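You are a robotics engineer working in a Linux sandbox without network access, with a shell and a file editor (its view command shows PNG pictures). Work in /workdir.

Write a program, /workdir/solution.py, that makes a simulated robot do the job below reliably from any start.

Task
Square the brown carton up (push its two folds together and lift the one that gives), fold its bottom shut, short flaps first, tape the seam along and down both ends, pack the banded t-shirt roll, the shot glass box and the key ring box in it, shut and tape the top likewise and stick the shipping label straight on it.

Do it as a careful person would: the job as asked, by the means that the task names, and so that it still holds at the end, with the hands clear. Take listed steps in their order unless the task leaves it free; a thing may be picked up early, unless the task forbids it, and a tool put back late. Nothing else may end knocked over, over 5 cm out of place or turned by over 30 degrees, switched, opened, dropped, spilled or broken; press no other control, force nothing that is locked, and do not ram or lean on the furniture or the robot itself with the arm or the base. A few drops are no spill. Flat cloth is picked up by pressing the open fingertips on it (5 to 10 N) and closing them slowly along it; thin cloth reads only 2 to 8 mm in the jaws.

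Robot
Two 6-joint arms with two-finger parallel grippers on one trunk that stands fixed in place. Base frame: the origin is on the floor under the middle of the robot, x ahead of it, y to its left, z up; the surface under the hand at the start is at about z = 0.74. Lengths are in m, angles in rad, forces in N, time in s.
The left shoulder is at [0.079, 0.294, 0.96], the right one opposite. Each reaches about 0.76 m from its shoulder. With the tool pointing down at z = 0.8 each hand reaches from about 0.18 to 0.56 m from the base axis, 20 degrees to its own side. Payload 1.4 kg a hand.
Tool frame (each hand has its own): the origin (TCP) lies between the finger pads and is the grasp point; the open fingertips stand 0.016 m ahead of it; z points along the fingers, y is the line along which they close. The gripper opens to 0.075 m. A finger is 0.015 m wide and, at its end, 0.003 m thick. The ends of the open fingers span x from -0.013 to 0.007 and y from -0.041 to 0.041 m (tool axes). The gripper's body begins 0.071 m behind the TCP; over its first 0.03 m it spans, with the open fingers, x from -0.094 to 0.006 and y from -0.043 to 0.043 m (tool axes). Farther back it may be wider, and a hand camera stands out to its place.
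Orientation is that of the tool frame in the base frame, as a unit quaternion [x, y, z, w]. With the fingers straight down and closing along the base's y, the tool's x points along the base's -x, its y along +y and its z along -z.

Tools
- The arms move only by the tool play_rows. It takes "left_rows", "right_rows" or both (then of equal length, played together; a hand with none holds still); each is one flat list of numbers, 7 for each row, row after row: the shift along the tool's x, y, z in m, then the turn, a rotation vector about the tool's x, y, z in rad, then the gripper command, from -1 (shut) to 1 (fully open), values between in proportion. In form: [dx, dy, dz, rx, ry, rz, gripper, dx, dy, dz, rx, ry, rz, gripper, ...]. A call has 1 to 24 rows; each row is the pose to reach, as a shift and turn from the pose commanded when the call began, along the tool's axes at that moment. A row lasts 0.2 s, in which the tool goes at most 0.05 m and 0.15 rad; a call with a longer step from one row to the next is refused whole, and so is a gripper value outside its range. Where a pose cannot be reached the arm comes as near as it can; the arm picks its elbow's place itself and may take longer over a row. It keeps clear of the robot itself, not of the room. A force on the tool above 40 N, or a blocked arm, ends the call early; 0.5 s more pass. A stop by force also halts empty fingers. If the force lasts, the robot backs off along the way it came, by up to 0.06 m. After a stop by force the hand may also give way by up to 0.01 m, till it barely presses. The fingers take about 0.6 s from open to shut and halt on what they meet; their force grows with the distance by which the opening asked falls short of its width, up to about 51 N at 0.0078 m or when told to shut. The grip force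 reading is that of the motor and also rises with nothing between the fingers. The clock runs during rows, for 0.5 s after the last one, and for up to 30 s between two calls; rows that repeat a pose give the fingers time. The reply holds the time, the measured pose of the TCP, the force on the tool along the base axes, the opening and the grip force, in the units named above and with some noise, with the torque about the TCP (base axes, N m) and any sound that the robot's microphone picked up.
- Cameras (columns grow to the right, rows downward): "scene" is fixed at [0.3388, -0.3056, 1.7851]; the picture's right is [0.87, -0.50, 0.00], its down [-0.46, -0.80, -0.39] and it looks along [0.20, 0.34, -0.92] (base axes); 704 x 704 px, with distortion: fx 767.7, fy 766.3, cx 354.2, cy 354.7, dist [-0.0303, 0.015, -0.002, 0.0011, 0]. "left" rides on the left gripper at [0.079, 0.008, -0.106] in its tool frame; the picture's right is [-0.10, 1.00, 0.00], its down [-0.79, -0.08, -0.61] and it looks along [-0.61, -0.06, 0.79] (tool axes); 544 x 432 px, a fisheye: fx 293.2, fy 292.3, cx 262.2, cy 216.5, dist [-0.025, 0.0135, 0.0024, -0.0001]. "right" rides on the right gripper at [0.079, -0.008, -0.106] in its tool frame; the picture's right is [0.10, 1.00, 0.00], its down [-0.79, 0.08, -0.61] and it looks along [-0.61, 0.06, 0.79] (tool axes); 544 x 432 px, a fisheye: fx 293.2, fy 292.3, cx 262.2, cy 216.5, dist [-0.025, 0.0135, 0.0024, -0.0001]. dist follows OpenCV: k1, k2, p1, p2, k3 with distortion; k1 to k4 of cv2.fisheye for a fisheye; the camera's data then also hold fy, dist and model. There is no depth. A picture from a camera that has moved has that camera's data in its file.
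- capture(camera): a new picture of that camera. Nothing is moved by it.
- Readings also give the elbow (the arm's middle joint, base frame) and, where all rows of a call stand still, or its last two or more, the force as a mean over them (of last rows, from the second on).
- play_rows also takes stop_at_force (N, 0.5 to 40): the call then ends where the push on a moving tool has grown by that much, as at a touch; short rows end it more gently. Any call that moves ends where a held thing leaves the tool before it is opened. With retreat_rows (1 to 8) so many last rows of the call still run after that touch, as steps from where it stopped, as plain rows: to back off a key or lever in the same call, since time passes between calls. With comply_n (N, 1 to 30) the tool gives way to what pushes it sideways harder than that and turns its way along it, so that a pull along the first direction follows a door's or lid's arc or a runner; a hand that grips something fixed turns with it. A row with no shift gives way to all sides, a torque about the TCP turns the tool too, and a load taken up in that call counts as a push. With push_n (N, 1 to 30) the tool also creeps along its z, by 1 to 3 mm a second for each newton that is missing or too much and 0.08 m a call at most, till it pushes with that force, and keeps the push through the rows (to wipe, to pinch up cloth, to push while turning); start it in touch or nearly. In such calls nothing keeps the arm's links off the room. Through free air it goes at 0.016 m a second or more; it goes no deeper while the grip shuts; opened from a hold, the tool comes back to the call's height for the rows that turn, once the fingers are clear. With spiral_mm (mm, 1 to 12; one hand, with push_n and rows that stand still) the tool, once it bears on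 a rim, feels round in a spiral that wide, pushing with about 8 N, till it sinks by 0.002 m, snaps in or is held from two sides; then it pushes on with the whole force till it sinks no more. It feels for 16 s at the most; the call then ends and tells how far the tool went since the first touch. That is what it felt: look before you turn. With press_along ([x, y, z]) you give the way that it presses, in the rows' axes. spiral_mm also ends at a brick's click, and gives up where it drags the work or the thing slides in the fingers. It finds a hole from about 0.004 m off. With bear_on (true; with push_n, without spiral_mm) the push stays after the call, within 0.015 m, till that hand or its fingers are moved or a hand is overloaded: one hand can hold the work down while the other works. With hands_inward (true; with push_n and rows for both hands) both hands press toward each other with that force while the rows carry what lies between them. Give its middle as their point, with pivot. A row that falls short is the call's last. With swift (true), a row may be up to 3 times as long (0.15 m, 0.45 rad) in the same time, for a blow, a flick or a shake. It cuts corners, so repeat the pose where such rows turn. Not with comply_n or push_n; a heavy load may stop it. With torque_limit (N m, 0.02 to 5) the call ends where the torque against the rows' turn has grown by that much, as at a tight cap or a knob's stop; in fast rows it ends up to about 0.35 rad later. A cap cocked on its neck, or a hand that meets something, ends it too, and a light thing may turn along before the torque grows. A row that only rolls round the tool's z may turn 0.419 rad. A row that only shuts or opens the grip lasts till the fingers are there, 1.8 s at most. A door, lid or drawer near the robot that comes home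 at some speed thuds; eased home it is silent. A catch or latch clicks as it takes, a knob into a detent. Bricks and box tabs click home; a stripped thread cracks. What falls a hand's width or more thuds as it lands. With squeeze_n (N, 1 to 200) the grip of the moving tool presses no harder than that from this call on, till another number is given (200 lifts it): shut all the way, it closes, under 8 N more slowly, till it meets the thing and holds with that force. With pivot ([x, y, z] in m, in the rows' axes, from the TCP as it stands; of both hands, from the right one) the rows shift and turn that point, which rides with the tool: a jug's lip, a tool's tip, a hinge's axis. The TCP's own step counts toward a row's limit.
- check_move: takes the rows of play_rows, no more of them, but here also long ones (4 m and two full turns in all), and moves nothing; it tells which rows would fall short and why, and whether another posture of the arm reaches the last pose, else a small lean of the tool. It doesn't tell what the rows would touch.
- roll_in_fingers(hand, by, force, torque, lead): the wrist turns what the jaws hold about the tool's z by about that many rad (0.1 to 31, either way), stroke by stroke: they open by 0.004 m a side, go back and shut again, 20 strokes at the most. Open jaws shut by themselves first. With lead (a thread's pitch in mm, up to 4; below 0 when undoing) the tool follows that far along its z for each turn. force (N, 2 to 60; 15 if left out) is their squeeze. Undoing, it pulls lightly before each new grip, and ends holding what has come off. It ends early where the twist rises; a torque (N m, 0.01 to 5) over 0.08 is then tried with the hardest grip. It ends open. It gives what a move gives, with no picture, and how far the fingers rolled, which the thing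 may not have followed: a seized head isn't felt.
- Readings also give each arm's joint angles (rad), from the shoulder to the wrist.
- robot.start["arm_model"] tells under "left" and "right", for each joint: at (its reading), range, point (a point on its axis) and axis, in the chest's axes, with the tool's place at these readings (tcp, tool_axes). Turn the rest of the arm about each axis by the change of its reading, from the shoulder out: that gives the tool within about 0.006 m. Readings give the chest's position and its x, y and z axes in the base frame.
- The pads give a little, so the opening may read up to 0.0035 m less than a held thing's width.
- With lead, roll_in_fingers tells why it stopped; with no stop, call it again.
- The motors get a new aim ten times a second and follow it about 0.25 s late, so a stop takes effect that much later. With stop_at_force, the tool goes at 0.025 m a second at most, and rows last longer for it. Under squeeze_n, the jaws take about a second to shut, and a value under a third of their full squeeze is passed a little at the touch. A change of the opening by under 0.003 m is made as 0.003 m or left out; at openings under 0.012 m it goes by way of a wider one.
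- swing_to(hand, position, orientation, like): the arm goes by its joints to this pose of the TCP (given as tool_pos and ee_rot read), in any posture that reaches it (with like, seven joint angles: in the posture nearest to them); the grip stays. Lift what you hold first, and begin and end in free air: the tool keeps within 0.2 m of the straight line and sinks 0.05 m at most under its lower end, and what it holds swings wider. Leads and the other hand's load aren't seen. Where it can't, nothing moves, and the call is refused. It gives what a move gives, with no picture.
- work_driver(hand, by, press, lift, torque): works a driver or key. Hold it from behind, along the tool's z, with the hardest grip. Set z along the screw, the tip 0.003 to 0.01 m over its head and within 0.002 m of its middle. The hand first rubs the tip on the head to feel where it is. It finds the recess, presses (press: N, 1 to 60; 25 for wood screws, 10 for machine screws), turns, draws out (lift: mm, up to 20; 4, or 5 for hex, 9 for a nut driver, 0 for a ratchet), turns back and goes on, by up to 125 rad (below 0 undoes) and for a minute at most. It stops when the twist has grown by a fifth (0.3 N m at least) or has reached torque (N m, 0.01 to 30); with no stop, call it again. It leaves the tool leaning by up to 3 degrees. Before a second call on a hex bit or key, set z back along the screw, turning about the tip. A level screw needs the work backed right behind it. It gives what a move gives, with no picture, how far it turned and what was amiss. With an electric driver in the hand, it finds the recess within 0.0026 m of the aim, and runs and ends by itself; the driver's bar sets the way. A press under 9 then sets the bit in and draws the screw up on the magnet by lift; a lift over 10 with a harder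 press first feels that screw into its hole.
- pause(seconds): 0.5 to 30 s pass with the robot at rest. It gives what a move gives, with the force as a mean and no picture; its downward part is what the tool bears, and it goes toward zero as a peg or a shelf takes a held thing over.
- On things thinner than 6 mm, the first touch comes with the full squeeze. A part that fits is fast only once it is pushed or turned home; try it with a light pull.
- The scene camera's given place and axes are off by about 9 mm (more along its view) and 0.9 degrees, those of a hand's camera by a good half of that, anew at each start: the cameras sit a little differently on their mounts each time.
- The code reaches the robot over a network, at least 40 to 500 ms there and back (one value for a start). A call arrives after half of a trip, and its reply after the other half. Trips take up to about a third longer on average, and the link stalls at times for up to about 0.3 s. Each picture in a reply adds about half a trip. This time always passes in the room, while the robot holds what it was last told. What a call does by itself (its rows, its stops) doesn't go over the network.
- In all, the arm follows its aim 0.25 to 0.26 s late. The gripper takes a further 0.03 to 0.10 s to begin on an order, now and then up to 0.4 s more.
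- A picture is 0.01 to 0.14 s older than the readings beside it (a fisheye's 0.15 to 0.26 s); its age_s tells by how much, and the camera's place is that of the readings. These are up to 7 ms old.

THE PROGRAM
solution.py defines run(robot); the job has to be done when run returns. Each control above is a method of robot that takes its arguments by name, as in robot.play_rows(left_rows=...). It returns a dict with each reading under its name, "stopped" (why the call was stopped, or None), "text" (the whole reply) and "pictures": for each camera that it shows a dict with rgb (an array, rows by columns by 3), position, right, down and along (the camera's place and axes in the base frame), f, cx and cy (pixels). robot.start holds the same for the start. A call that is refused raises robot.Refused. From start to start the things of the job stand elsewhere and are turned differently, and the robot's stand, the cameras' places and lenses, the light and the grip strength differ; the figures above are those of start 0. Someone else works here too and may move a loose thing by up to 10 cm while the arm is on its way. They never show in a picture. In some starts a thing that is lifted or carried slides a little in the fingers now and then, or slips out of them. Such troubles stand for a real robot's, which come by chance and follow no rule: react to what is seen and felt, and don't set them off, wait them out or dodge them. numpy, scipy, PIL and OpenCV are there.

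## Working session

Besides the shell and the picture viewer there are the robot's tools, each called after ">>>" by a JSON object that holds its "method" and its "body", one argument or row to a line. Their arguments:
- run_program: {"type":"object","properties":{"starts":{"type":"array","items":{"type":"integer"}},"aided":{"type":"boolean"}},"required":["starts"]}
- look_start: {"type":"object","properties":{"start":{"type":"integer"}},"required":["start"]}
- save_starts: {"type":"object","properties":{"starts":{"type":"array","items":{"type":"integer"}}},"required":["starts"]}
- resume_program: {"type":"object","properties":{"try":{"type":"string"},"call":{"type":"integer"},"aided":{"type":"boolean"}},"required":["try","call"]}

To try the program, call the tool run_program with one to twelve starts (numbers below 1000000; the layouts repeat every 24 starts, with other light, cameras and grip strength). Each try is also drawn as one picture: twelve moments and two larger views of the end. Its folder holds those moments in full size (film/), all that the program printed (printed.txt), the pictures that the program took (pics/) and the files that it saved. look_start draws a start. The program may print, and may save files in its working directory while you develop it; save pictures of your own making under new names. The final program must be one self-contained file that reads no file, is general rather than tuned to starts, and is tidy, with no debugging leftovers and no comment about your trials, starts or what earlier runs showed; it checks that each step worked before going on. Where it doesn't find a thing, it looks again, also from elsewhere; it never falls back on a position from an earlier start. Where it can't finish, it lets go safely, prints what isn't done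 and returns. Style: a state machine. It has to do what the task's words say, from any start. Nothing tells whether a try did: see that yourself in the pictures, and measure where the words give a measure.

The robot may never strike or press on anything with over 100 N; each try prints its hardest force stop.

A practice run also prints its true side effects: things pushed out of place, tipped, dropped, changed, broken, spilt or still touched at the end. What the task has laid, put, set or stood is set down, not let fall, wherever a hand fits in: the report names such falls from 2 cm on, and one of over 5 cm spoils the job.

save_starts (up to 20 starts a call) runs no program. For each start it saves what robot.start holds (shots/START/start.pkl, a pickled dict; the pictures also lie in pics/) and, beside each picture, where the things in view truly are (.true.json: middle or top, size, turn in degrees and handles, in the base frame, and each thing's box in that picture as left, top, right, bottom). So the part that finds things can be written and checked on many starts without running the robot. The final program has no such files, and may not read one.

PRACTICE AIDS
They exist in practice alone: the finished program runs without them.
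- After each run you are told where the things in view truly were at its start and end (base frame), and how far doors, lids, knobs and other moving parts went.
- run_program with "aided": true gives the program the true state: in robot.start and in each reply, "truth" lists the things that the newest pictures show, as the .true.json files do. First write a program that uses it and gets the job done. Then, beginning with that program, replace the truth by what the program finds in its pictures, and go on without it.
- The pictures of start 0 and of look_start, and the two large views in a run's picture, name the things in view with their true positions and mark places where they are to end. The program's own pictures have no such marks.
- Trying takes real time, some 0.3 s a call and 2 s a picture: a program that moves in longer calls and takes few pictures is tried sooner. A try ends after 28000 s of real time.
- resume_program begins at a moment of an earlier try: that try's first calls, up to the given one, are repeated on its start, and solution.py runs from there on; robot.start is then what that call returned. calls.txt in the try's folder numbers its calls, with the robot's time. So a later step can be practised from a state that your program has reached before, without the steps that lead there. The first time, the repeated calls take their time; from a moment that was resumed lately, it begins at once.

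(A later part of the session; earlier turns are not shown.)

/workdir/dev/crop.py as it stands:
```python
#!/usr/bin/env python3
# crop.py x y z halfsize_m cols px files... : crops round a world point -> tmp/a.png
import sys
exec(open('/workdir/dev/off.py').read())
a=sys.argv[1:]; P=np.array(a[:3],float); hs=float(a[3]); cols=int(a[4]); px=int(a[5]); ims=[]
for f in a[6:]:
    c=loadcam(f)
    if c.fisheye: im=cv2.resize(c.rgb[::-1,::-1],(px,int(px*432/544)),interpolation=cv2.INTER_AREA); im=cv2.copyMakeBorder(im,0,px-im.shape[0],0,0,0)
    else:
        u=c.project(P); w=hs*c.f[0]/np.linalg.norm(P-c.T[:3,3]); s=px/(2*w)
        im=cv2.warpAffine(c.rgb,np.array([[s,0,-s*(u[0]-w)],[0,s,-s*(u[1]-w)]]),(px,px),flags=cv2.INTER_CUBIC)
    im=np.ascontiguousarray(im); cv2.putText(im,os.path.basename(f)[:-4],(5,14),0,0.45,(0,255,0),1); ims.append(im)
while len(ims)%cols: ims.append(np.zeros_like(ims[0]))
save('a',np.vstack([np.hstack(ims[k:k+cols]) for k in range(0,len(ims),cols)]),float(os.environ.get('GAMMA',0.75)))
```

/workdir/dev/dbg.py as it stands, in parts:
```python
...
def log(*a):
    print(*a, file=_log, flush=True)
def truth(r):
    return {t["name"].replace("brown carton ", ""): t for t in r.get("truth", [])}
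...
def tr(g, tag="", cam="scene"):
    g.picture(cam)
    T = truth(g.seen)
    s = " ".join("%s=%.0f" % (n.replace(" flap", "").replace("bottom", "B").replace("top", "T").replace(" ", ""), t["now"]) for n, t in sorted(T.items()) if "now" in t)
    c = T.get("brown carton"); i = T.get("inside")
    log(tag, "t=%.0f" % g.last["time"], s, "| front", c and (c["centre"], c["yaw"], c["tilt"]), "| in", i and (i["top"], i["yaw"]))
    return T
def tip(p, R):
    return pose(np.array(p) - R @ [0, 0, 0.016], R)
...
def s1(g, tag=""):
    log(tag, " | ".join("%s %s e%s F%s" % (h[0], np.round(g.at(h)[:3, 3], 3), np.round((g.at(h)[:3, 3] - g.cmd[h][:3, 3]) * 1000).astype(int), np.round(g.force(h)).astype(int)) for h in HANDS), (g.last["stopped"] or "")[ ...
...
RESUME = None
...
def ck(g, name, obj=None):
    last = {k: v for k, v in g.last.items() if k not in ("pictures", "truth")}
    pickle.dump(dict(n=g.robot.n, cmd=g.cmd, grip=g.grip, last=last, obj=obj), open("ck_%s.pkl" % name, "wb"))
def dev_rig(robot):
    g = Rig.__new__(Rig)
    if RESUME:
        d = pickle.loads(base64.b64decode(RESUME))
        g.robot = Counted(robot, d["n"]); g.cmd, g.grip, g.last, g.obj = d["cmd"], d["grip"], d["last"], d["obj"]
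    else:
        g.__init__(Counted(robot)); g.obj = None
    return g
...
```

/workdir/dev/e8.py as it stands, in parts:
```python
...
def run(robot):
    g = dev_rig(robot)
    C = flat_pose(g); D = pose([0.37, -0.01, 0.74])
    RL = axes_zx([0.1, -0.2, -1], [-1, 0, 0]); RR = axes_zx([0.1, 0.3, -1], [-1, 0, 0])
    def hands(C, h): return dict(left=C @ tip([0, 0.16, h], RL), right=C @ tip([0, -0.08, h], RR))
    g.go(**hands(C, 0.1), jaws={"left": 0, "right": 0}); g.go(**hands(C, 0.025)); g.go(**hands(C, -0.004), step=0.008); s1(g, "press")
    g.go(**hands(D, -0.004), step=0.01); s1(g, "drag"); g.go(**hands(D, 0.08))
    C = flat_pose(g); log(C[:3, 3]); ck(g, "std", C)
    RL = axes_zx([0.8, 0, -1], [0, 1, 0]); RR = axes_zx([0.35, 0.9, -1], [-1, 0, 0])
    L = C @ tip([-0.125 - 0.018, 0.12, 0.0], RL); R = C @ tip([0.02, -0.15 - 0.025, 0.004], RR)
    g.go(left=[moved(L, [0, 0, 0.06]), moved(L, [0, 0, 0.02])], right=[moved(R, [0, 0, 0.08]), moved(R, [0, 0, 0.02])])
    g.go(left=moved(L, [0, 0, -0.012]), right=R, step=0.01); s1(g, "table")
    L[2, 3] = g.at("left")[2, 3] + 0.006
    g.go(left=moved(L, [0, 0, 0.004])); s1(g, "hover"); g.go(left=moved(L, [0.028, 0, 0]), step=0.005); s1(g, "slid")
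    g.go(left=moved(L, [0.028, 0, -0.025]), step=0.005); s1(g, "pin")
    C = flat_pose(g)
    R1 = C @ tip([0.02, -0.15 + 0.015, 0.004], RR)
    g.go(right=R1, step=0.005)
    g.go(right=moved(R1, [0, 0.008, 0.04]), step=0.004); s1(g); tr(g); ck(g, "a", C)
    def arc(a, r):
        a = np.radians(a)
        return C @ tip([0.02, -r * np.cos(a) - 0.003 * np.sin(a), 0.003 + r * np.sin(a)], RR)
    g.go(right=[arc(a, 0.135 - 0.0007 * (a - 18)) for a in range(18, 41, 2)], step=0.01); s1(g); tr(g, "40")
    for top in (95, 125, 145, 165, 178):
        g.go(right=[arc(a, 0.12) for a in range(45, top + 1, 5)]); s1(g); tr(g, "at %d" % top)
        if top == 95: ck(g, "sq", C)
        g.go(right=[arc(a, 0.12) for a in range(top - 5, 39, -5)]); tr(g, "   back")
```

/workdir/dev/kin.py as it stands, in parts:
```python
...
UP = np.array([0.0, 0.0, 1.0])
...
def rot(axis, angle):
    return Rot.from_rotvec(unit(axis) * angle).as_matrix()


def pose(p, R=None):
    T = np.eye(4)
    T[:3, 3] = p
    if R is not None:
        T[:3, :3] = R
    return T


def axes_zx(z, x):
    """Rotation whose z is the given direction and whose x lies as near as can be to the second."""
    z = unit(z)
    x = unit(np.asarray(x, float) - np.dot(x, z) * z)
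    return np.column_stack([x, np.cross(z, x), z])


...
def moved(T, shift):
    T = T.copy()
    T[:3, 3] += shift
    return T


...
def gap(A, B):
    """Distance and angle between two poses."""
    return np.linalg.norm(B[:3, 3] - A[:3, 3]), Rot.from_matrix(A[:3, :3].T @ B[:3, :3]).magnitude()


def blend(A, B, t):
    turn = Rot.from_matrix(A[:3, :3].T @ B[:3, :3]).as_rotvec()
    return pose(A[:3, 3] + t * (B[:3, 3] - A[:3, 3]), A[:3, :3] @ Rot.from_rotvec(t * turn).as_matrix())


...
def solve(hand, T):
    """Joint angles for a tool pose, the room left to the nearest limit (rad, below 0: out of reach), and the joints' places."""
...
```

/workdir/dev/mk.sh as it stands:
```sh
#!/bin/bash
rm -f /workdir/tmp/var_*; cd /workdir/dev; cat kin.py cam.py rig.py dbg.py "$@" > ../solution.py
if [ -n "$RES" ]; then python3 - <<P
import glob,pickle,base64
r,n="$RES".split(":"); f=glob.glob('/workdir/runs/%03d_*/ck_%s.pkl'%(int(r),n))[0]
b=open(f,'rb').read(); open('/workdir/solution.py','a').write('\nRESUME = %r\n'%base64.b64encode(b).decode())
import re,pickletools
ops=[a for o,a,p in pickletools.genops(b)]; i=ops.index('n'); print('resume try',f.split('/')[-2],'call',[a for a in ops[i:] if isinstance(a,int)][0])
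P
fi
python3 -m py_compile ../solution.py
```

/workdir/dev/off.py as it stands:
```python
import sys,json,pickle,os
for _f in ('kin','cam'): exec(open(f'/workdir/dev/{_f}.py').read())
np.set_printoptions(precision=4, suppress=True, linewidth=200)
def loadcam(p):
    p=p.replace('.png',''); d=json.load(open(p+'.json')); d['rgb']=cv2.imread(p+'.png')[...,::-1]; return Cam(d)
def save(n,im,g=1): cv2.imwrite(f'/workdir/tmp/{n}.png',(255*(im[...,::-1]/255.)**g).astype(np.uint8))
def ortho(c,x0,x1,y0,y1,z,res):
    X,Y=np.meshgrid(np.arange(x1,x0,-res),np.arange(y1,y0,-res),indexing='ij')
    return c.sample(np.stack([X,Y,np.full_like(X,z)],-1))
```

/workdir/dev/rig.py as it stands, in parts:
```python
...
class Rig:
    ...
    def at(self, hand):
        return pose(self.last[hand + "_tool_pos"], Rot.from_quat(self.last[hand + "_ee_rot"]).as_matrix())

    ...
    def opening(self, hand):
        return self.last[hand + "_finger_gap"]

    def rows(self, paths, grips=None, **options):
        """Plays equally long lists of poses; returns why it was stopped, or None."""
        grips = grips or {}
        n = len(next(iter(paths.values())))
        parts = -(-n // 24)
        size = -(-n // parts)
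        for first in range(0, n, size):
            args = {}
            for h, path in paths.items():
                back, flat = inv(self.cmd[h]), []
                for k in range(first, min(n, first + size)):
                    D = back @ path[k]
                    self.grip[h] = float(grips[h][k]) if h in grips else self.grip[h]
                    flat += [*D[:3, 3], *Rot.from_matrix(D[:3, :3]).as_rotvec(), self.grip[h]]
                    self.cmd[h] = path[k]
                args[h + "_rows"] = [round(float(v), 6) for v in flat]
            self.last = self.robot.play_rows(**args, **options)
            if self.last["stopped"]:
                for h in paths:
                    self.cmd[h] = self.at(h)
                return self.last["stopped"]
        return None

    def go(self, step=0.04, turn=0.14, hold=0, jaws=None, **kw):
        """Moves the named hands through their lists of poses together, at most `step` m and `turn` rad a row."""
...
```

View /workdir/tmp/a.png

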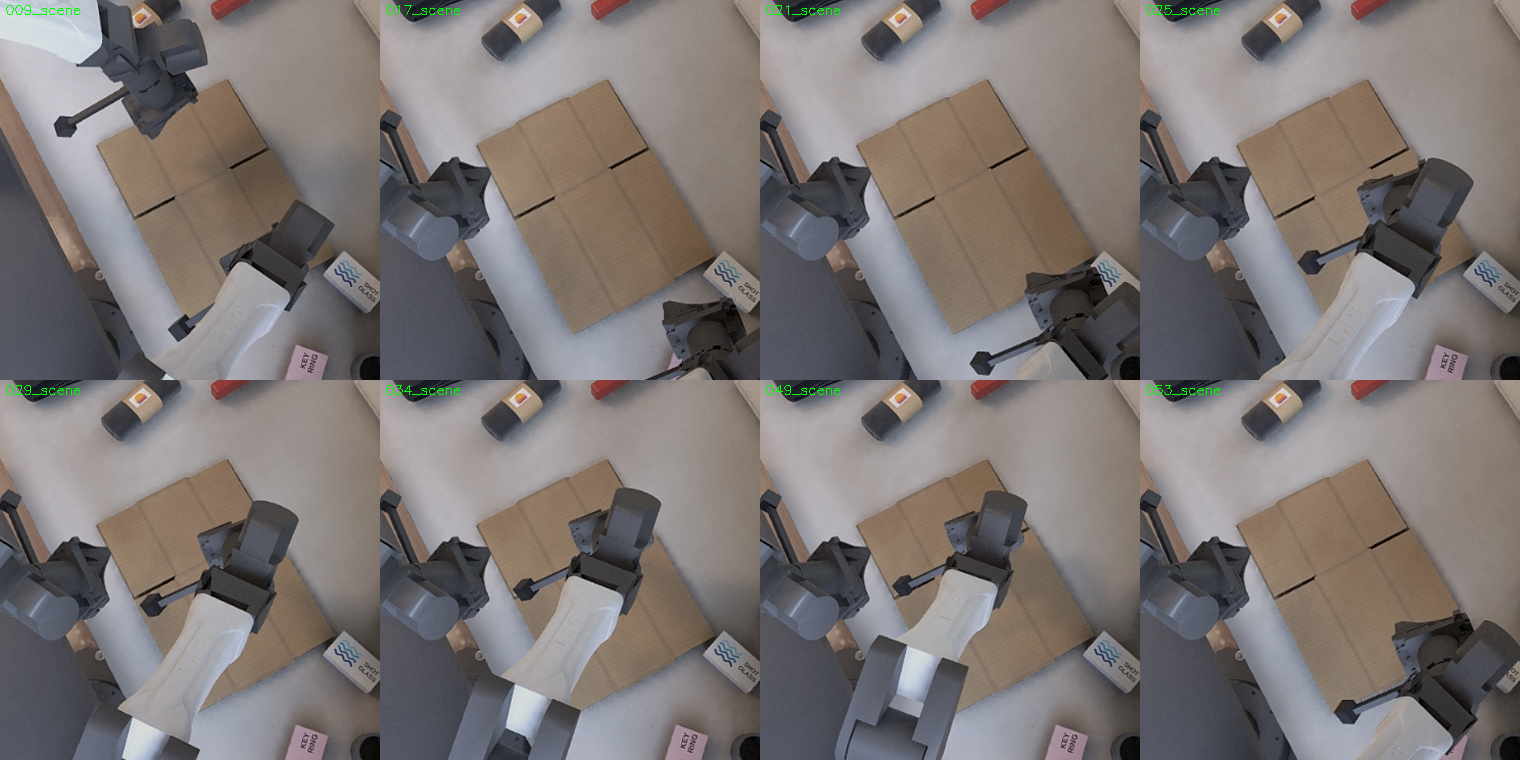

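```bash
cd /workdir
python3 - <<'E'
s=open('dev/rig.py').read()
s=s.replace('''            if self.last["stopped"]:
                for h in paths:
                    self.cmd[h] = self.at(h)
                return self.last["stopped"]
''','''            why = self.last["stopped"] or ("out of reach" if "out of reach" in self.last["text"] else None)
            if why:
                for h in paths:
                    self.cmd[h] = self.at(h)
                return why
''')
open('dev/rig.py','w').write(s)
s=open('dev/e8.py').read()
s=s.replace("D = pose([0.37, -0.01, 0.74])","D = pose([0.43, 0.02, 0.74])").replace("tip([0.02, -0.15 - 0.025","tip([0.0, -0.15 - 0.025").replace("[0.35, 0.9, -1]","[0.35, 0.8, -1]")
s=s.replace("tip([0.02, -0.15 + 0.015","tip([0.0, -0.15 + 0.015")
open('dev/e8.py','w').write(s)
E
dev/mk.sh e8.py
```

```text
(no output)
```

>>> {"method": "run_program", "body": {
  "starts": [14],
  "aided": true
}}

```text
start 14: the program ran to its end; ended at 94 s after 42 calls; force stops 0; side effects: carton front bottom is still touched; picture: runs/021_start14/film.png
truly, at the start (base frame, m): banded t-shirt roll middle [0.453, 0.375, 0.76], turned 15.0 degrees; brown carton inside top [0.418, 0.173, 0.818], turned -88.0 degrees; shot glass box middle [0.525, -0.192, 0.762], turned -73.0 degrees; key ring box middle [0.381, -0.274, 0.753], turned 40.0 degrees; shipping label middle [0.641, -0.197, 0.815], turned -86.0 degrees; brown carton left bottom flap middle [0.377, 0.202, 0.748], turned to 0.0 degrees (shut 90.0, open 0.0); brown carton front bottom flap middle [0.374, 0.172, 0.742], turned to 0.0 degrees (shut 90.0, open 0.0); brown carton left wall middle [0.462, 0.205, 0.748], turned to 2.0 degrees (shut 90.0, open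 0.0); silicone wrap middle [0.472, -0.398, 0.772], turned -90.0 degrees; silicone wrap middle [0.472, -0.315, 0.772], turned -90.0 degrees; brown carton back bottom flap middle [0.38, 0.022, 0.751], turned to 0.0 degrees (shut 90.0, open 0.0); brown carton left top flap middle [0.547, 0.208, 0.748], turned to 0.0 degrees (shut 90.0, open 0.0); brown carton front top flap middle [0.552, 0.178, 0.742], turned to 0.0 degrees (shut 90.0, open 0.0); brown carton right bottom flap middle [0.385, -0.008, 0.744], turned to -0.0 degrees (shut 90.0, open 0.0); brown carton back wall middle [0.468, 0.025, 0.751], turned to 178.0 degrees (shut 90.0, open 0.0); silicone wrap middle [0.555, -0.398, 0.772], turned -90.0 degrees
truly, at the end (base frame, m): banded t-shirt roll middle [0.453, 0.375, 0.76], turned 15.0 degrees; brown carton inside top [0.426, 0.193, 0.819], turned -85.0 degrees; shot glass box middle [0.525, -0.192, 0.762], turned -73.0 degrees; key ring box middle [0.381, -0.274, 0.753], turned 40.0 degrees; shipping label middle [0.641, -0.197, 0.815], turned -86.0 degrees; brown carton front bottom flap middle [0.381, 0.189, 0.744], turned to 1.8 degrees (shut 90.0, open 0.0); brown carton left bottom flap middle [0.383, 0.219, 0.75], turned to -1.3 degrees (shut 90.0, open 0.0); brown carton right wall middle [0.485, 0.017, 0.745], turned to 2.0 degrees (shut 90.0, open 0.0); brown carton back bottom flap middle [0.394, 0.04, 0.752], turned to 0.2 degrees (shut 90.0, open 0.0); brown carton right bottom flap middle [0.401, 0.01, 0.745], turned to -0.1 degrees (shut 90.0, open 0.0); brown carton back wall middle [0.483, 0.047, 0.751], turned to 178.0 degrees (shut 90.0, open 0.0); brown carton left wall middle [0.467, 0.226, 0.749], turned to 2.0 degrees (shut 90.0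, open 0.0); brown carton right top flap middle [0.57, 0.024, 0.745], turned to 0.7 degrees (shut 90.0, open 0.0); brown carton back top flap middle [0.571, 0.055, 0.751], turned to -0.4 degrees (shut 90.0, open 0.0); brown carton front top flap middle [0.558, 0.204, 0.742], turned to 0.7 degrees (shut 90.0, open 0.0); brown carton left top flap middle [0.552, 0.234, 0.748], turned to -0.2 degrees (shut 90.0, open 0.0)
truly, parts that move: brown carton left bottom flap turns from 90 (shut) to 0 (open) degrees: 0 at the start, -1.3 to 0 on the way, -1.3 at the end; brown carton front bottom flap turns from 90 (shut) to 0 (open) degrees: 0 at the start, -0.1 to 1.8 on the way, 1.8 at the end; brown carton left wall turns from 90 (shut) to 0 (open) degrees: 2 at the start, 2 to 13.3 on the way, 2 at the end; brown carton back bottom flap turns from 90 (shut) to 0 (open) degrees: 0 at the start, 0 to 0.2 on the way, 0.2 at the end; brown carton left top flap turns from 90 (shut) to 0 (open) degrees: 0 at the start, -0.2 to 0 on the way, -0.2 at the end; brown carton front top flap turns from 90 (shut) to 0 (open) degrees: 0 at the start, 0 to 0.7 on the way, 0.7 at the end; brown carton right bottom flap turns from 90 (shut) to 0 (open) degrees: -0 at the start, -0.1 to -0 on the way, -0.1 at the end; brown carton back wall turns from 90 (shut) to 0 (open) degrees: 178 at the start, 166.7 to 178 on the way, 178 at the end
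```

```bash
cd /workdir; dev/show;  dev/crop.py 0.42 0.08 0.78 0.3 4 380 $(ls $(dev/last)/pics/*scene.png | tail -14 | sed -n '2p;3p;5p;7p;9p;11p;13p;14p')
```

```text
/workdir/runs/021_start14/
 t=0 backwall=178 leftwall=2 | front None | in ([0.418, 0.173, 0.818], -88.0)
press l [0.461 0.234 0.765] e[ 2  1 13] F[-1  0  5] | r [ 0.468 -0.016  0.768] e[ 1 -1 17] F[-3 -3  8] 
drag l [0.451 0.198 0.762] e[23 14 10] F[-3  6  6] | r [ 0.446 -0.051  0.769] e[17 14 18] F[5 2 3] 
 t=11 backwall=178 leftwall=2 rightwall=2 | front None | in ([0.408, 0.145, 0.818], -92.0)
[0.4483 0.0385 0.74  ]
table l [0.299 0.164 0.744] e[-1  0  4] F[-1  0  4] | r [ 0.441 -0.147  0.758] e[ 3 -1  1] F[-5  0  4] 
hover l [0.3   0.164 0.754] e[1 1 0] F[ 0 -2 -4] | r [ 0.441 -0.147  0.758] e[ 3 -1  2] F[-1  0  0] 
slid l [0.325 0.165 0.75 ] e[-2  1  0] F[-2  1 -2] | r [ 0.441 -0.147  0.758] e[ 3 -1  2] F[0 0 2] 
pin l [0.338 0.163 0.744] e[11 -1 18] F[-6  0 12] | r [ 0.441 -0.147  0.758] e[ 3 -1  2] F[0 0 1] 
 t=22 backwall=178 leftwall=2 rightwall=2 | front None | in ([0.42, 0.142, 0.819], -94.0)
 l [0.339 0.164 0.744] e[11  0 19] F[-4  1 10] | r [ 0.445 -0.116  0.785] e[  3 -14 -11] F[ 2 -4 -3] 
 t=29 backwall=168 leftwall=12 rightwall=12 | front None | in ([0.42, 0.144, 0.82], -93.0)
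 l [0.342 0.166 0.744] e[14  2 19] F[0 3 7] | r [ 0.475 -0.093  0.818] e[ 10 -23 -14] F[ 1 -4 -2] 
40 t=33 backwall=167 leftwall=13 rightwall=13 | front None | in ([0.405, 0.158, 0.838], -85.0)
 l [0.34  0.166 0.741] e[12  3 16] F[-2  0  8] | r [0.472 0.029 0.876] e[ 0 -2  1] F[-4 -2 -1] 
at 95 t=37 backwall=178 frontB=2 leftB=-1 leftwall=2 rightT=1 rightwall=2 | front None | in ([0.426, 0.192, 0.821], -85.0)
   back t=41 backwall=178 frontB=2 leftB=-1 leftwall=2 rightT=1 rightwall=2 | front None | in ([0.426, 0.192, 0.821], -85.0)
 l [0.34  0.166 0.741] e[12  3 16] F[-1  2  8] | r [0.476 0.087 0.854] e[-1 -3  0] F[-9 -7  0] 
at 125 t=46 backwall=178 frontB=2 leftB=-1 leftwall=2 rightT=1 rightwall=2 | front None | in ([0.426, 0.192, 0.821], -85.0)
   back t=50 backwall=178 frontB=2 leftB=-1 leftwall=2 rightT=1 rightwall=2 | front None | in ([0.426, 0.192, 0.821], -85.0)
 l [0.34  0.166 0.741] e[12  3 16] F[-1  1  8] | r [0.477 0.118 0.827] e[-1 -2  3] F[-4 -4  1] 
at 145 t=56 backwall=178 frontB=2 leftB=-1 leftwall=2 rightT=1 rightwall=2 | front None | in ([0.426, 0.192, 0.821], -85.0)
   back t=62 backwall=178 frontB=2 leftB=-1 leftwall=2 rightT=1 rightwall=2 | front None | in ([0.426, 0.192, 0.821], -85.0)
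 l [0.34  0.166 0.741] e[12  3 16] F[-2  2  6] | r [0.478 0.138 0.788] e[-2 -1  1] F[-5 -5  2] 
at 165 t=70 backwall=178 frontB=2 leftB=-1 leftwall=2 rightT=1 rightwall=2 | front None | in ([0.426, 0.192, 0.82], -85.0)
   back t=77 backwall=178 frontB=2 leftB=-1 leftwall=2 rightT=1 rightwall=2 | front None | in ([0.426, 0.192, 0.82], -85.0)
 l [0.34  0.166 0.741] e[12  3 16] F[-1  2  8] | r [0.481 0.142 0.772] e[1 0 6] F[-1 -2  1] 
at 178 t=85 backwall=178 frontB=2 frontT=1 leftB=-1 leftwall=2 rightT=1 rightwall=2 | front None | in ([0.426, 0.193, 0.819], -85.0)
   back t=93 backwall=178 frontB=2 frontT=1 leftB=-1 leftwall=2 rightT=1 rightwall=2 | front None | in ([0.426, 0.193, 0.819], -85.0)
42 93.3 s capture
```

View /workdir/tmp/a.png

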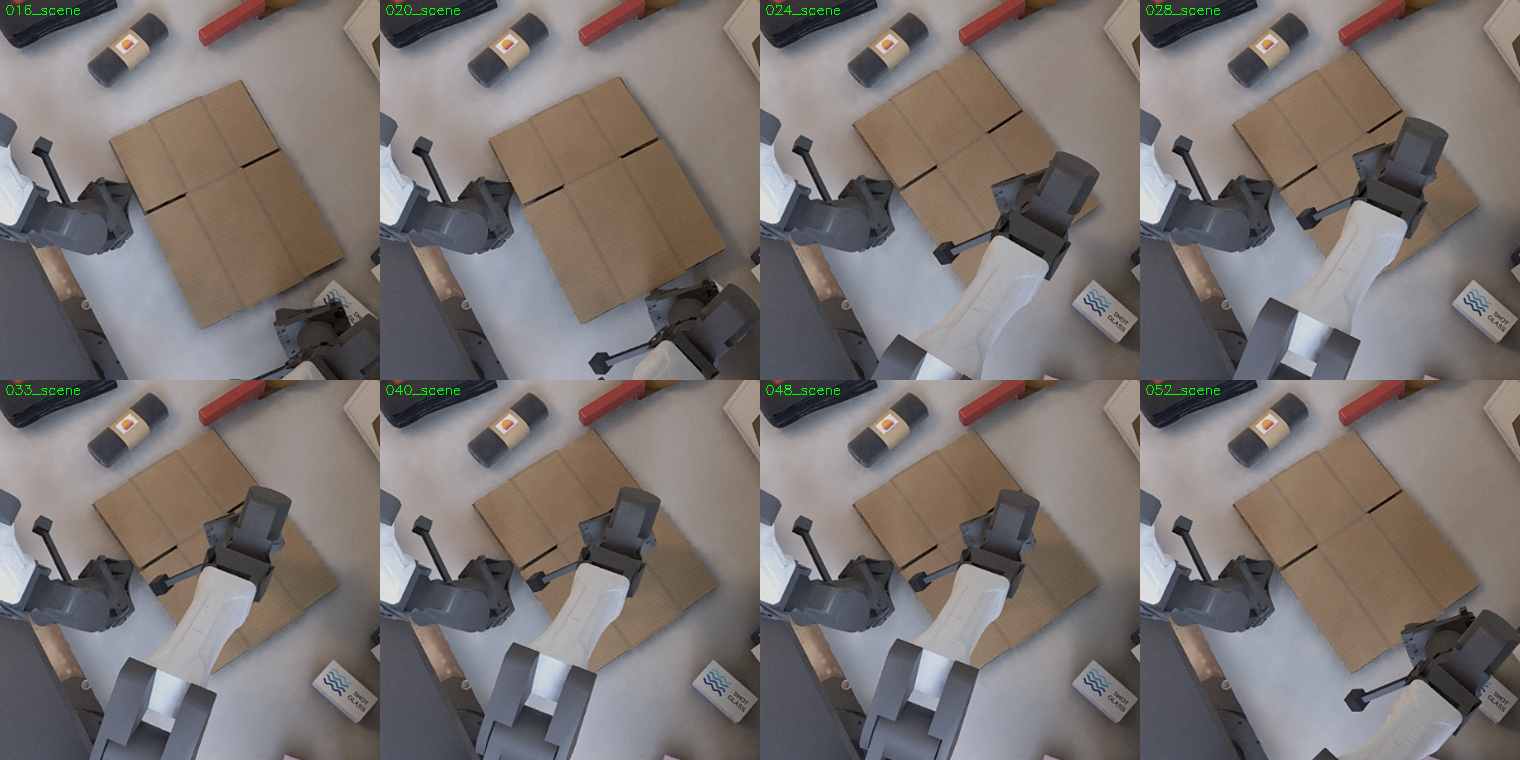

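```bash
cd /workdir; cat > dev/e9.py <<'E'
def flat_pose(g, tag=""):
    """frame on the table: origin under the front/right crease's middle, x toward the top end, y toward the left fold"""
    t = tr(g, tag)["inside"]; a = np.radians(t["yaw"] + 90); R = rot(UP, a)
    return pose(np.array([t["top"][0], t["top"][1], 0.74]) + R @ [0.044, -0.105, 0], R)
def finger(p, R, gap):
    y = np.sign(-R[2, 1]) * gap / 2
    return pose(np.array(p) - R @ [0, y, 0.016], R)
def run(robot):
    g = dev_rig(robot)
    C = flat_pose(g); D = pose([0.41, 0.01, 0.74])
    RL = axes_zx([0.1, -0.2, -1], [-1, 0, 0]); RR = axes_zx([0.1, 0.3, -1], [-1, 0, 0])
    def hands(C, h): return dict(left=C @ tip([0, 0.16, h], RL), right=C @ tip([0, -0.08, h], RR))
    g.go(**hands(C, 0.1), jaws={"left": 0, "right": 0}); g.go(**hands(C, 0.025)); g.go(**hands(C, 0.0), step=0.008); s1(g, "press")
    g.go(**hands(D, 0.0), step=0.01); s1(g, "drag")
    g.go(left=moved(g.at("left"), [0, 0, 0.004]), right=moved(g.at("right"), [0, 0, 0.004])); g.go(**hands(D, 0.08))
    C = flat_pose(g); log(C[:3, 3]); ck(g, "std", C)
    W = 0.05
    RL = axes_zx([0.42, 0, -1], [0, 1, 0]); RR = axes_zx([0.0, 1.4, -1], [-1, 0, 0])
    L = C @ tip([-0.125 - 0.015, 0.125, 0.0], RL); R = C @ finger([-0.01, -0.15 - 0.02, 0.002], RR, W)
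    g.go(left=[moved(L, [0, 0, 0.06]), moved(L, [0, 0, 0.02])], right=[moved(R, [0, 0, 0.08]), moved(R, [0, 0, 0.02])], jaws={"right": W})
    g.go(left=moved(L, [0, 0, -0.010]), right=R, step=0.01); s1(g, "table")
    L[2, 3] = g.at("left")[2, 3] + 0.006
    g.go(left=moved(L, [0, 0, 0.004])); s1(g, "hover"); g.go(left=moved(L, [0.023, 0, 0]), step=0.005); s1(g, "slid")
    g.go(left=moved(L, [0.023, 0, -0.03]), step=0.005); s1(g, "pin")
    C = flat_pose(g)
    def arc(a, r, z=0.0):
        a = np.radians(a)
        return C @ finger([-0.01, -r * np.cos(a) - 0.002 * np.sin(a), 0.001 + z + r * np.sin(a)], RR, W)
    g.go(right=arc(0, 0.138), step=0.005); s1(g, "under"); ck(g, "a", C)
    g.go(right=[arc(a, 0.138 - 0.0004 * a) for a in range(2, 21, 2)]); s1(g); tr(g, "20")
    g.go(right=[arc(a, 0.13) for a in range(22, 66, 3)]); s1(g); tr(g, "65")
    g.go(right=[arc(a, 0.13) for a in range(60, 19, -5)]); s1(g); C = flat_pose(g, "20"); ck(g, "b", C)
    RF = axes_zx([0, -0.55, -1], [0, -1, 0.])
    F = C @ tip([0, 0.21 + 0.025, 0.01], RF)
    g.go(left=[moved(g.at("left"), [-0.01, 0, 0.03]), moved(g.at("left"), [-0.04, 0.04, 0.08])]); log("fold", solve("left", F)[:2])
    C = flat_pose(g, "free")
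    F = C @ tip([0, 0.21 + 0.025, 0.01], axes_zx([0, -0.5, -1], [-1, 0, 0.]))
    g.go(left=[moved(F, [-0.1, 0.03, 0.1]), moved(F, [0, 0.02, 0.06]), moved(F, [0, 0, -0.008])]); g.go(left=moved(F, [0, -0.022, -0.008]), step=0.01); s1(g, "stop"); ck(g, "c", C)
    g.go(right=[arc(a, 0.125) for a in range(25, 116, 5)]); s1(g); tr(g, "115"); ck(g, "d", C)
    g.go(left=[moved(F, [0, 0.04, 0.02]), moved(F, [-0.1, 0.12, 0.12])]); tr(g, "left off")
    g.go(right=[arc(a, 0.125, -0.01) for a in range(120, 161, 5)]); s1(g); tr(g, "160")
    g.go(right=[arc(a, 0.13) for a in range(155, 59, -5)]); s1(g); tr(g, "back")
E
dev/mk.sh e9.py
```

```text
(no output)
```

>>> {"method": "run_program", "body": {
  "starts": [14],
  "aided": true
}}

```text
start 14: the program ran to its end; ended at 64 s after 33 calls; force stops 0; side effects: none; picture: runs/022_start14/film.png
truly, at the start (base frame, m): banded t-shirt roll middle [0.453, 0.375, 0.76], turned 15.0 degrees; brown carton inside top [0.418, 0.173, 0.818], turned -88.0 degrees; shot glass box middle [0.525, -0.192, 0.762], turned -73.0 degrees; key ring box middle [0.381, -0.274, 0.753], turned 40.0 degrees; shipping label middle [0.641, -0.197, 0.815], turned -86.0 degrees; brown carton left bottom flap middle [0.377, 0.202, 0.748], turned to 0.0 degrees (shut 90.0, open 0.0); brown carton front bottom flap middle [0.374, 0.172, 0.742], turned to 0.0 degrees (shut 90.0, open 0.0); brown carton left wall middle [0.462, 0.205, 0.748], turned to 2.0 degrees (shut 90.0, open 0.0); silicone wrap middle [0.472, -0.398, 0.772], turned -90.0 degrees; silicone wrap middle [0.472, -0.315, 0.772], turned -90.0 degrees; brown carton back bottom flap middle [0.38, 0.022, 0.751], turned to 0.0 degrees (shut 90.0, open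 0.0); brown carton left top flap middle [0.547, 0.208, 0.748], turned to 0.0 degrees (shut 90.0, open 0.0); brown carton front top flap middle [0.552, 0.178, 0.742], turned to 0.0 degrees (shut 90.0, open 0.0); brown carton right bottom flap middle [0.385, -0.008, 0.744], turned to -0.0 degrees (shut 90.0, open 0.0); brown carton back wall middle [0.468, 0.025, 0.751], turned to 178.0 degrees (shut 90.0, open 0.0); silicone wrap middle [0.555, -0.398, 0.772], turned -90.0 degrees
truly, at the end (base frame, m): banded t-shirt roll middle [0.453, 0.375, 0.76], turned 15.0 degrees; brown carton inside top [0.41, 0.134, 0.819], turned -92.0 degrees; shot glass box middle [0.551, -0.173, 0.762], turned -75.0 degrees; key ring box middle [0.381, -0.274, 0.753], turned 40.0 degrees; shipping label middle [0.641, -0.197, 0.815], turned -86.0 degrees; brown carton back wall middle [0.448, -0.017, 0.751], turned to 178.0 degrees (shut 90.0, open 0.0); brown carton right wall middle [0.447, -0.048, 0.744], turned to 2.0 degrees (shut 90.0, open 0.0); brown carton back bottom flap middle [0.36, -0.014, 0.751], turned to 0.0 degrees (shut 90.0, open 0.0); brown carton right bottom flap middle [0.362, -0.044, 0.744], turned to 0.0 degrees (shut 90.0, open 0.0); brown carton back top flap middle [0.537, -0.021, 0.751], turned to 0.0 degrees (shut 90.0, open 0.0); brown carton right top flap middle [0.532, -0.051, 0.744], turned to 0.0 degrees (shut 90.0, open 0.0); folded printed t-shirt middle [0.388, 0.566, 0.792], turned -90.0 degrees; folded printed t-shirt middle [0.394, 0.56, 0.771], turned -89.0 degrees; folded printed t-shirt middle [0.397, 0.564, 0.75], turned -91.0 degrees; brown carton front bottom flap middle [0.366, 0.136, 0.742], turned to -0.1 degrees (shut 90.0, open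 0.0); brown carton left wall middle [0.456, 0.162, 0.748], turned to 2.0 degrees (shut 90.0, open 0.0)
truly, parts that move: brown carton left bottom flap turns from 90 (shut) to 0 (open) degrees: 0 at the start, 0 to 0.4 on the way, 0.4 at the end; brown carton front bottom flap turns from 90 (shut) to 0 (open) degrees: 0 at the start, -0.1 to 0.1 on the way, -0.1 at the end; brown carton left wall turns from 90 (shut) to 0 (open) degrees: 2 at the start, 2 to 2 on the way, 2 at the end; brown carton back bottom flap turns from 90 (shut) to 0 (open) degrees: 0 at the start, 0 to 0 on the way, 0 at the end; brown carton left top flap turns from 90 (shut) to 0 (open) degrees: 0 at the start, 0 to 0 on the way, 0 at the end; brown carton front top flap turns from 90 (shut) to 0 (open) degrees: 0 at the start, 0 to 0 on the way, 0 at the end; brown carton right bottom flap turns from 90 (shut) to 0 (open) degrees: -0 at the start, -0 to -0 on the way, 0 at the end; brown carton back wall turns from 90 (shut) to 0 (open) degrees: 178 at the start, 178 to 178 on the way, 178 at the end
```

```bash
cd /workdir; dev/show;  dev/crop.py 0.42 0.08 0.78 0.3 4 380 $(ls $(dev/last)/pics/*scene.png | tail -8)
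```

```text
/workdir/runs/022_start14/
 t=0 backwall=178 leftwall=2 | front None | in ([0.418, 0.173, 0.818], -88.0)
press l [0.461 0.234 0.766] e[ 2  1 11] F[0 0 4] | r [ 0.468 -0.016  0.768] e[ 1 -1 12] F[-2 -2  6] 
drag l [0.428 0.181 0.763] e[19  7  7] F[3 3 2] | r [ 0.424 -0.062  0.769] e[16 13 14] F[8 4 2] 
 t=12 backwall=178 leftwall=2 rightwall=2 | front None | in ([0.391, 0.135, 0.818], -91.0)
[0.4332 0.0292 0.74  ]
table l [0.29  0.157 0.749] e[1 0 4] F[-5 -3 12] | r [ 0.429 -0.138  0.789] e[ 9  2 17] F[-4  1  7] 
hover l [0.289 0.159 0.759] e[-1  2  0] F[ 1  0 -3] | r [ 0.429 -0.138  0.789] e[ 9  2 17] F[-4 -1  6] 
slid l [0.311 0.159 0.756] e[-1  2  1] F[-4  1  0] | r [ 0.429 -0.137  0.789] e[ 9  2 17] F[-4  0  7] 
pin l [0.326 0.158 0.749] e[13  1 24] F[-10   0  21] | r [ 0.429 -0.137  0.789] e[ 9  2 17] F[-3  0  6] 
 t=23 backwall=178 leftwall=2 rightwall=2 | front None | in ([0.409, 0.134, 0.818], -93.0)
under l [0.326 0.158 0.749] e[14  1 24] F[-8  1 20] | r [ 0.446 -0.113  0.787] e[16 -4 17] F[-1 -2  7] 
 l [0.326 0.158 0.749] e[14  1 24] F[-7  2 19] | r [ 0.43  -0.095  0.812] e[-1 -1 -3] F[ 0  0 -1] 
20 t=29 backwall=178 leftwall=2 rightwall=2 | front None | in ([0.41, 0.134, 0.818], -92.0)
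 l [0.326 0.158 0.749] e[14  1 24] F[-8  1 19] | r [ 0.433 -0.03   0.884] e[-1  0 -3] F[-1  0  0] 
65 t=34 backwall=178 leftwall=2 rightwall=2 | front None | in ([0.41, 0.134, 0.818], -92.0)
 l [0.327 0.158 0.749] e[15  1 24] F[-9  1 20] | r [ 0.432 -0.092  0.817] e[0 2 2] F[ 4  1 -1] 
20 t=37 backwall=178 leftwall=2 rightwall=2 | front None | in ([0.41, 0.134, 0.818], -92.0)
fold (array([-0.2167,  0.908 ,  1.5932,  0.7765,  1.0852,  1.2854]), np.float64(0.7594793672870864))
free t=40 backwall=178 leftwall=2 rightwall=2 | front None | in ([0.41, 0.134, 0.819], -92.0)
stop l [0.46  0.251 0.757] e[1 3 1] F[3 1 0] | r [ 0.432 -0.093  0.817] e[1 1 1] F[1 0 1] 
 l [0.46  0.251 0.757] e[1 3 0] F[2 0 0] | r [0.442 0.078 0.885] e[ 0 -3  1] F[-5 -4  0] 
115 t=51 backwall=178 leftwall=2 rightwall=2 | front None | in ([0.41, 0.134, 0.819], -92.0)
left off t=54 backwall=178 leftwall=2 rightwall=2 | front None | in ([0.41, 0.134, 0.819], -92.0)
 l [0.359 0.388 0.883] e[ 1 -2 -1] F[ 0  1 -1] | r [0.444 0.145 0.805] e[ 0 -1  2] F[-3 -3  2] 
160 t=57 backwall=178 leftwall=2 rightwall=2 | front None | in ([0.41, 0.134, 0.819], -92.0)
 l [0.359 0.388 0.883] e[ 1 -2 -1] F[ 1  0 -1] | r [ 0.439 -0.036  0.881] e[ 1  1 -3] F[ 6  3 -1] 
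back t=63 backwall=178 leftwall=2 rightwall=2 | front None | in ([0.41, 0.134, 0.819], -92.0)
33 63.4 s capture
```

View /workdir/tmp/a.png

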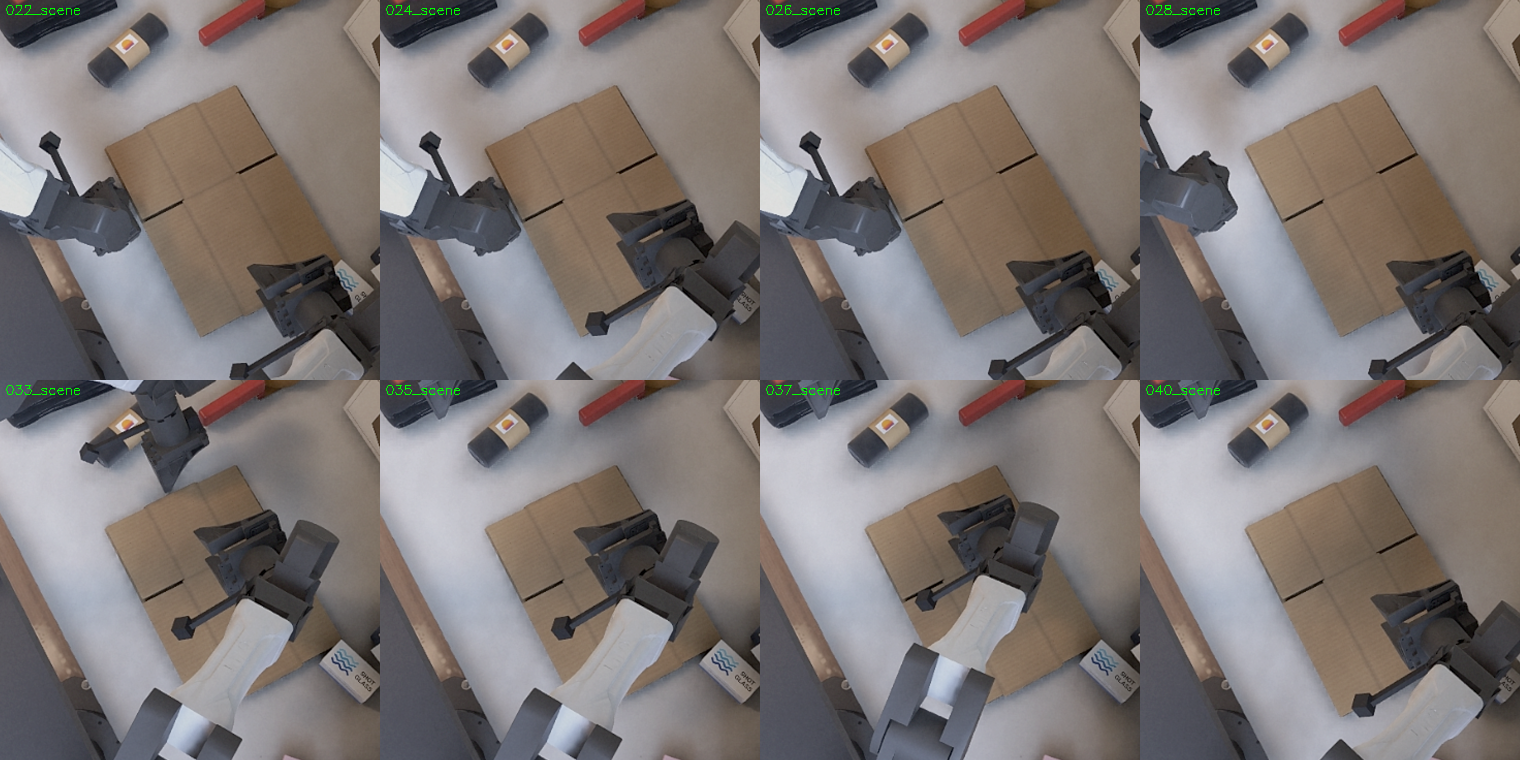

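```bash
cd /workdir; python3 - <<'E'
s=open('dev/e9.py').read()
s=s.replace("def run(robot):\n    g = dev_rig(robot)\n",'''def park(g, hand, t, spot, yaw):
    best = None
    for flip in (0, np.pi):
        for lean in (0, 0.3, -0.3, 0.6, -0.6):
            H = pose([0, 0, -0.002], rot(UP, flip) @ rot([0, 1, 0], lean) @ axes_zx([0, 0, -1], [-1, 0, 0]))
            A = pose([*t["centre"][:2], max(t["centre"][2], 0.763)], rot(UP, np.radians(t["yaw"]))) @ H
            for f2 in (0, np.pi):
                B = pose([*spot, A[2, 3] + 0.002], rot(UP, yaw + f2)) @ H
                r = min(0.4, *(solve(hand, moved(T, [0, 0, dz]))[1] for T in (A, B, blend(A, B, 0.5)) for dz in (0, 0.08))) - 0.2 * abs(lean) - 0.02 * gap(A, B)[1]
                if best is None or r > best[0]: best = (r, A, B)
    r, A, B = best; up = [0, 0, 0.08]
    g.go(**{hand: [moved(A, [0, 0, 0.14]), moved(A, up), A]}, jaws={hand: 0.075})
    g.go(jaws={hand: 0}, hold=5, squeeze_n=15); log("held", g.opening(hand))
    g.go(**{hand: [moved(A, up), moved(B, up), B]}); g.go(jaws={hand: 0.075}, hold=3, squeeze_n=200); g.go(**{hand: moved(B, [0, 0, 0.14])})
def prepare(g):
    T = truth(g.last)
    park(g, "right", T["key ring box"], [0.25, -0.42], 0); park(g, "right", T["shot glass box"], [0.25, -0.34], 0); park(g, "left", T["banded t-shirt roll"], [0.27, 0.385], 0)
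''')
s=s.replace('''ck(g, "std", C)\n''','''ck(g, "std", C)\n    return C\ndef run(robot):\n    g = dev_rig(robot)\n    C = g.obj if RESUME else prepare(g)\n''')
open('dev/e9.py','w').write(s)
E
dev/mk.sh e9.py
```

```text
(no output)
```

>>> {"method": "run_program", "body": {
  "starts": [14],
  "aided": true
}}

```text
start 14: the program ran to its end; ended at 104 s after 48 calls; force stops 0; side effects: carton right is still touched; picture: runs/023_start14/film.png
truly, at the start (base frame, m): banded t-shirt roll middle [0.453, 0.375, 0.76], turned 15.0 degrees; brown carton inside top [0.418, 0.173, 0.818], turned -88.0 degrees; shot glass box middle [0.525, -0.192, 0.762], turned -73.0 degrees; key ring box middle [0.381, -0.274, 0.753], turned 40.0 degrees; shipping label middle [0.641, -0.197, 0.815], turned -86.0 degrees; brown carton left bottom flap middle [0.377, 0.202, 0.748], turned to 0.0 degrees (shut 90.0, open 0.0); brown carton front bottom flap middle [0.374, 0.172, 0.742], turned to 0.0 degrees (shut 90.0, open 0.0); brown carton left wall middle [0.462, 0.205, 0.748], turned to 2.0 degrees (shut 90.0, open 0.0); silicone wrap middle [0.472, -0.398, 0.772], turned -90.0 degrees; silicone wrap middle [0.472, -0.315, 0.772], turned -90.0 degrees; brown carton back bottom flap middle [0.38, 0.022, 0.751], turned to 0.0 degrees (shut 90.0, open 0.0); brown carton left top flap middle [0.547, 0.208, 0.748], turned to 0.0 degrees (shut 90.0, open 0.0); brown carton front top flap middle [0.552, 0.178, 0.742], turned to 0.0 degrees (shut 90.0, open 0.0); brown carton right bottom flap middle [0.385, -0.008, 0.744], turned to -0.0 degrees (shut 90.0, open 0.0); brown carton back wall middle [0.468, 0.025, 0.751], turned to 178.0 degrees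 (shut 90.0, open 0.0); silicone wrap middle [0.555, -0.398, 0.772], turned -90.0 degrees
truly, at the end (base frame, m): banded t-shirt roll middle [0.27, 0.398, 0.76], turned 7.0 degrees; brown carton inside top [0.424, 0.297, 0.836], turned -91.0 degrees; shot glass box middle [0.253, -0.342, 0.762], turned -179.0 degrees; key ring box middle [0.248, -0.418, 0.753], turned 1.0 degrees; shipping label middle [0.641, -0.197, 0.815], turned -86.0 degrees; brown carton right wall middle [0.465, 0.114, 0.817], turned to 21.0 degrees (shut 90.0, open 0.0); brown carton back wall middle [0.465, 0.155, 0.841], turned to 159.0 degrees (shut 90.0, open 0.0); brown carton left wall middle [0.469, 0.323, 0.784], turned to 21.0 degrees (shut 90.0, open 0.0); brown carton right bottom flap middle [0.38, 0.116, 0.817], turned to -0.0 degrees (shut 90.0, open 0.0); brown carton left bottom flap middle [0.384, 0.324, 0.784], turned to 0.4 degrees (shut 90.0, open 0.0); brown carton back bottom flap middle [0.377, 0.156, 0.841], turned to 0.0 degrees (shut 90.0, open 0.0); brown carton back top flap middle [0.554, 0.153, 0.841], turned to 0.0 degrees (shut 90.0, open 0.0); brown carton front bottom flap middle [0.379, 0.284, 0.76], turned to -0.1 degrees (shut 90.0, open 0.0); brown carton left top flap middle [0.554, 0.321, 0.783], turned to 1.1 degrees (shut 90.0, open 0.0); brown carton front top flap middle [0.557, 0.28, 0.76], turned to -0.0 degrees (shut 90.0, open 0.0); folded printed t-shirt middle [0.394, 0.56, 0.771], turned -89.0 degrees
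truly, parts that move: brown carton left bottom flap turns from 90 (shut) to 0 (open) degrees: 0 at the start, 0 to 0.4 on the way, 0.4 at the end; brown carton front bottom flap turns from 90 (shut) to 0 (open) degrees: 0 at the start, -0.1 to 0.1 on the way, -0.1 at the end; brown carton left wall turns from 90 (shut) to 0 (open) degrees: 2 at the start, 2 to 55.3 on the way, 21 at the end; brown carton back bottom flap turns from 90 (shut) to 0 (open) degrees: 0 at the start, 0 to 0 on the way, 0 at the end; brown carton left top flap turns from 90 (shut) to 0 (open) degrees: 0 at the start, 0 to 1.4 on the way, 1.1 at the end; brown carton front top flap turns from 90 (shut) to 0 (open) degrees: 0 at the start, 0 to 0.3 on the way, -0 at the end; brown carton right bottom flap turns from 90 (shut) to 0 (open) degrees: -0 at the start, -0 to -0 on the way, -0 at the end; brown carton back wall turns from 90 (shut) to 0 (open) degrees: 178 at the start, 124.7 to 178 on the way, 159 at the end
```

```bash
cd /workdir; dev/show;  dev/crop.py 0.42 0.08 0.78 0.3 4 330 $(ls $(dev/last)/pics/*scene.png | tail -8)
```

```text
/workdir/runs/023_start14/
held 0.0491
held 0.0445
held 0.0538
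 t=44 leftwall=2 | front None | in ([0.418, 0.173, 0.818], -88.0)
press l [0.46  0.234 0.765] e[2 2 9] F[0 1 5] | r [ 0.47  -0.014  0.769] e[ 3  1 13] F[ 1 -1  5] 
drag l [0.428 0.181 0.763] e[20  8  7] F[1 2 3] | r [ 0.426 -0.061  0.769] e[18 13 14] F[4 2 3] 
 t=56 backwall=178 leftwall=2 rightwall=2 | front None | in ([0.391, 0.134, 0.818], -92.0)
[0.4313 0.0275 0.74  ]
table l [0.289 0.157 0.749] e[ 0 -1  4] F[-3  1  7] | r [ 0.415 -0.14   0.773] e[-1  1  1] F[-2 -1  1] 
hover l [0.288 0.159 0.758] e[-2  1 -1] F[ 1 -1 -1] | r [ 0.415 -0.14   0.773] e[-1  0  1] F[-2  0  1] 
slid l [0.311 0.159 0.755] e[-2  1  0] F[-2  1  1] | r [ 0.415 -0.14   0.773] e[-1  0  1] F[-2  0  1] 
pin l [0.326 0.157 0.749] e[14  0 24] F[-11   3  24] | r [ 0.415 -0.14   0.773] e[-1  0  1] F[-1  0  1] 
 t=67 backwall=178 leftwall=2 rightwall=2 | front None | in ([0.409, 0.133, 0.818], -93.0)
under l [0.327 0.157 0.749] e[14  0 24] F[-7  1 20] | r [ 0.429 -0.114  0.772] e[-1 -5  2] F[-1 -3  1] 
 l [0.328 0.157 0.748] e[16  0 24] F[-7  1 18] | r [ 0.434 -0.107  0.802] e[  3 -12 -13] F[ 2 -3 -3] 
20 t=73 backwall=167 leftwall=13 rightwall=13 | front None | in ([0.411, 0.135, 0.819], -92.0)
 l [0.33  0.157 0.748] e[18  0 23] F[-6  1 17] | r [ 0.436 -0.04   0.878] e[ 1 -9 -9] F[ 8 -2 -2] 
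65 t=78 backwall=125 leftwall=55 rightwall=55 | front None | in ([0.413, 0.136, 0.819], -91.0)
 l [0.33  0.157 0.748] e[18  0 23] F[-6  2 16] | r [ 0.433 -0.093  0.817] e[2 2 2] F[0 1 2] 
20 t=81 backwall=158 leftwall=22 rightwall=22 | front None | in ([0.414, 0.136, 0.818], -91.0)
fold (array([-0.2238,  0.9072,  1.5945,  0.7705,  1.0838,  1.2971]), np.float64(0.7619408045720872))
free t=83 backwall=158 leftwall=22 rightwall=22 | front None | in ([0.413, 0.136, 0.819], -91.0)
stop l [0.462 0.257 0.757] e[2 6 1] F[1 1 0] | r [ 0.433 -0.093  0.817] e[2 2 2] F[ 0  1 -1] 
 l [0.464 0.272 0.756] e[ 4 22  0] F[2 6 4] | r [0.463 0.04  0.91 ] e[ 17 -43  26] F[ -2 -21  11] 
115 t=95 backwall=149 leftwall=31 rightwall=31 | front None | in ([0.425, 0.197, 0.855], -87.0)
   >> stopped in row 4 (right hand): the held thing left the tool; the commanded pose is now the measured one
left off t=97 backwall=152 leftT=1 leftwall=28 rightwall=28 | front None | in ([0.417, 0.256, 0.845], -93.0)
 l [0.454 0.359 0.782] e[ 1 30 -5] F[0 8 2] | r [0.46  0.122 0.82 ] e[ 12 -26  16] F[ -7 -18   7] 
160 t=101 backwall=154 leftT=1 leftwall=26 rightwall=26 | front None | in ([0.427, 0.291, 0.825], -89.0)
   >> stopped in row 4 (right hand): the held thing left the tool; the commanded pose is now the measured one
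 l [0.453 0.36  0.783] e[ 1 31 -5] F[-1  0  0] | r [0.451 0.118 0.845] e[0 0 0] F[0 0 0] stopped in row 4 (right hand): the held thing left the tool; the commanded pose 
back t=103 backwall=159 leftT=1 leftwall=21 rightwall=21 | front None | in ([0.424, 0.297, 0.836], -91.0)
48 103.7 s capture
```

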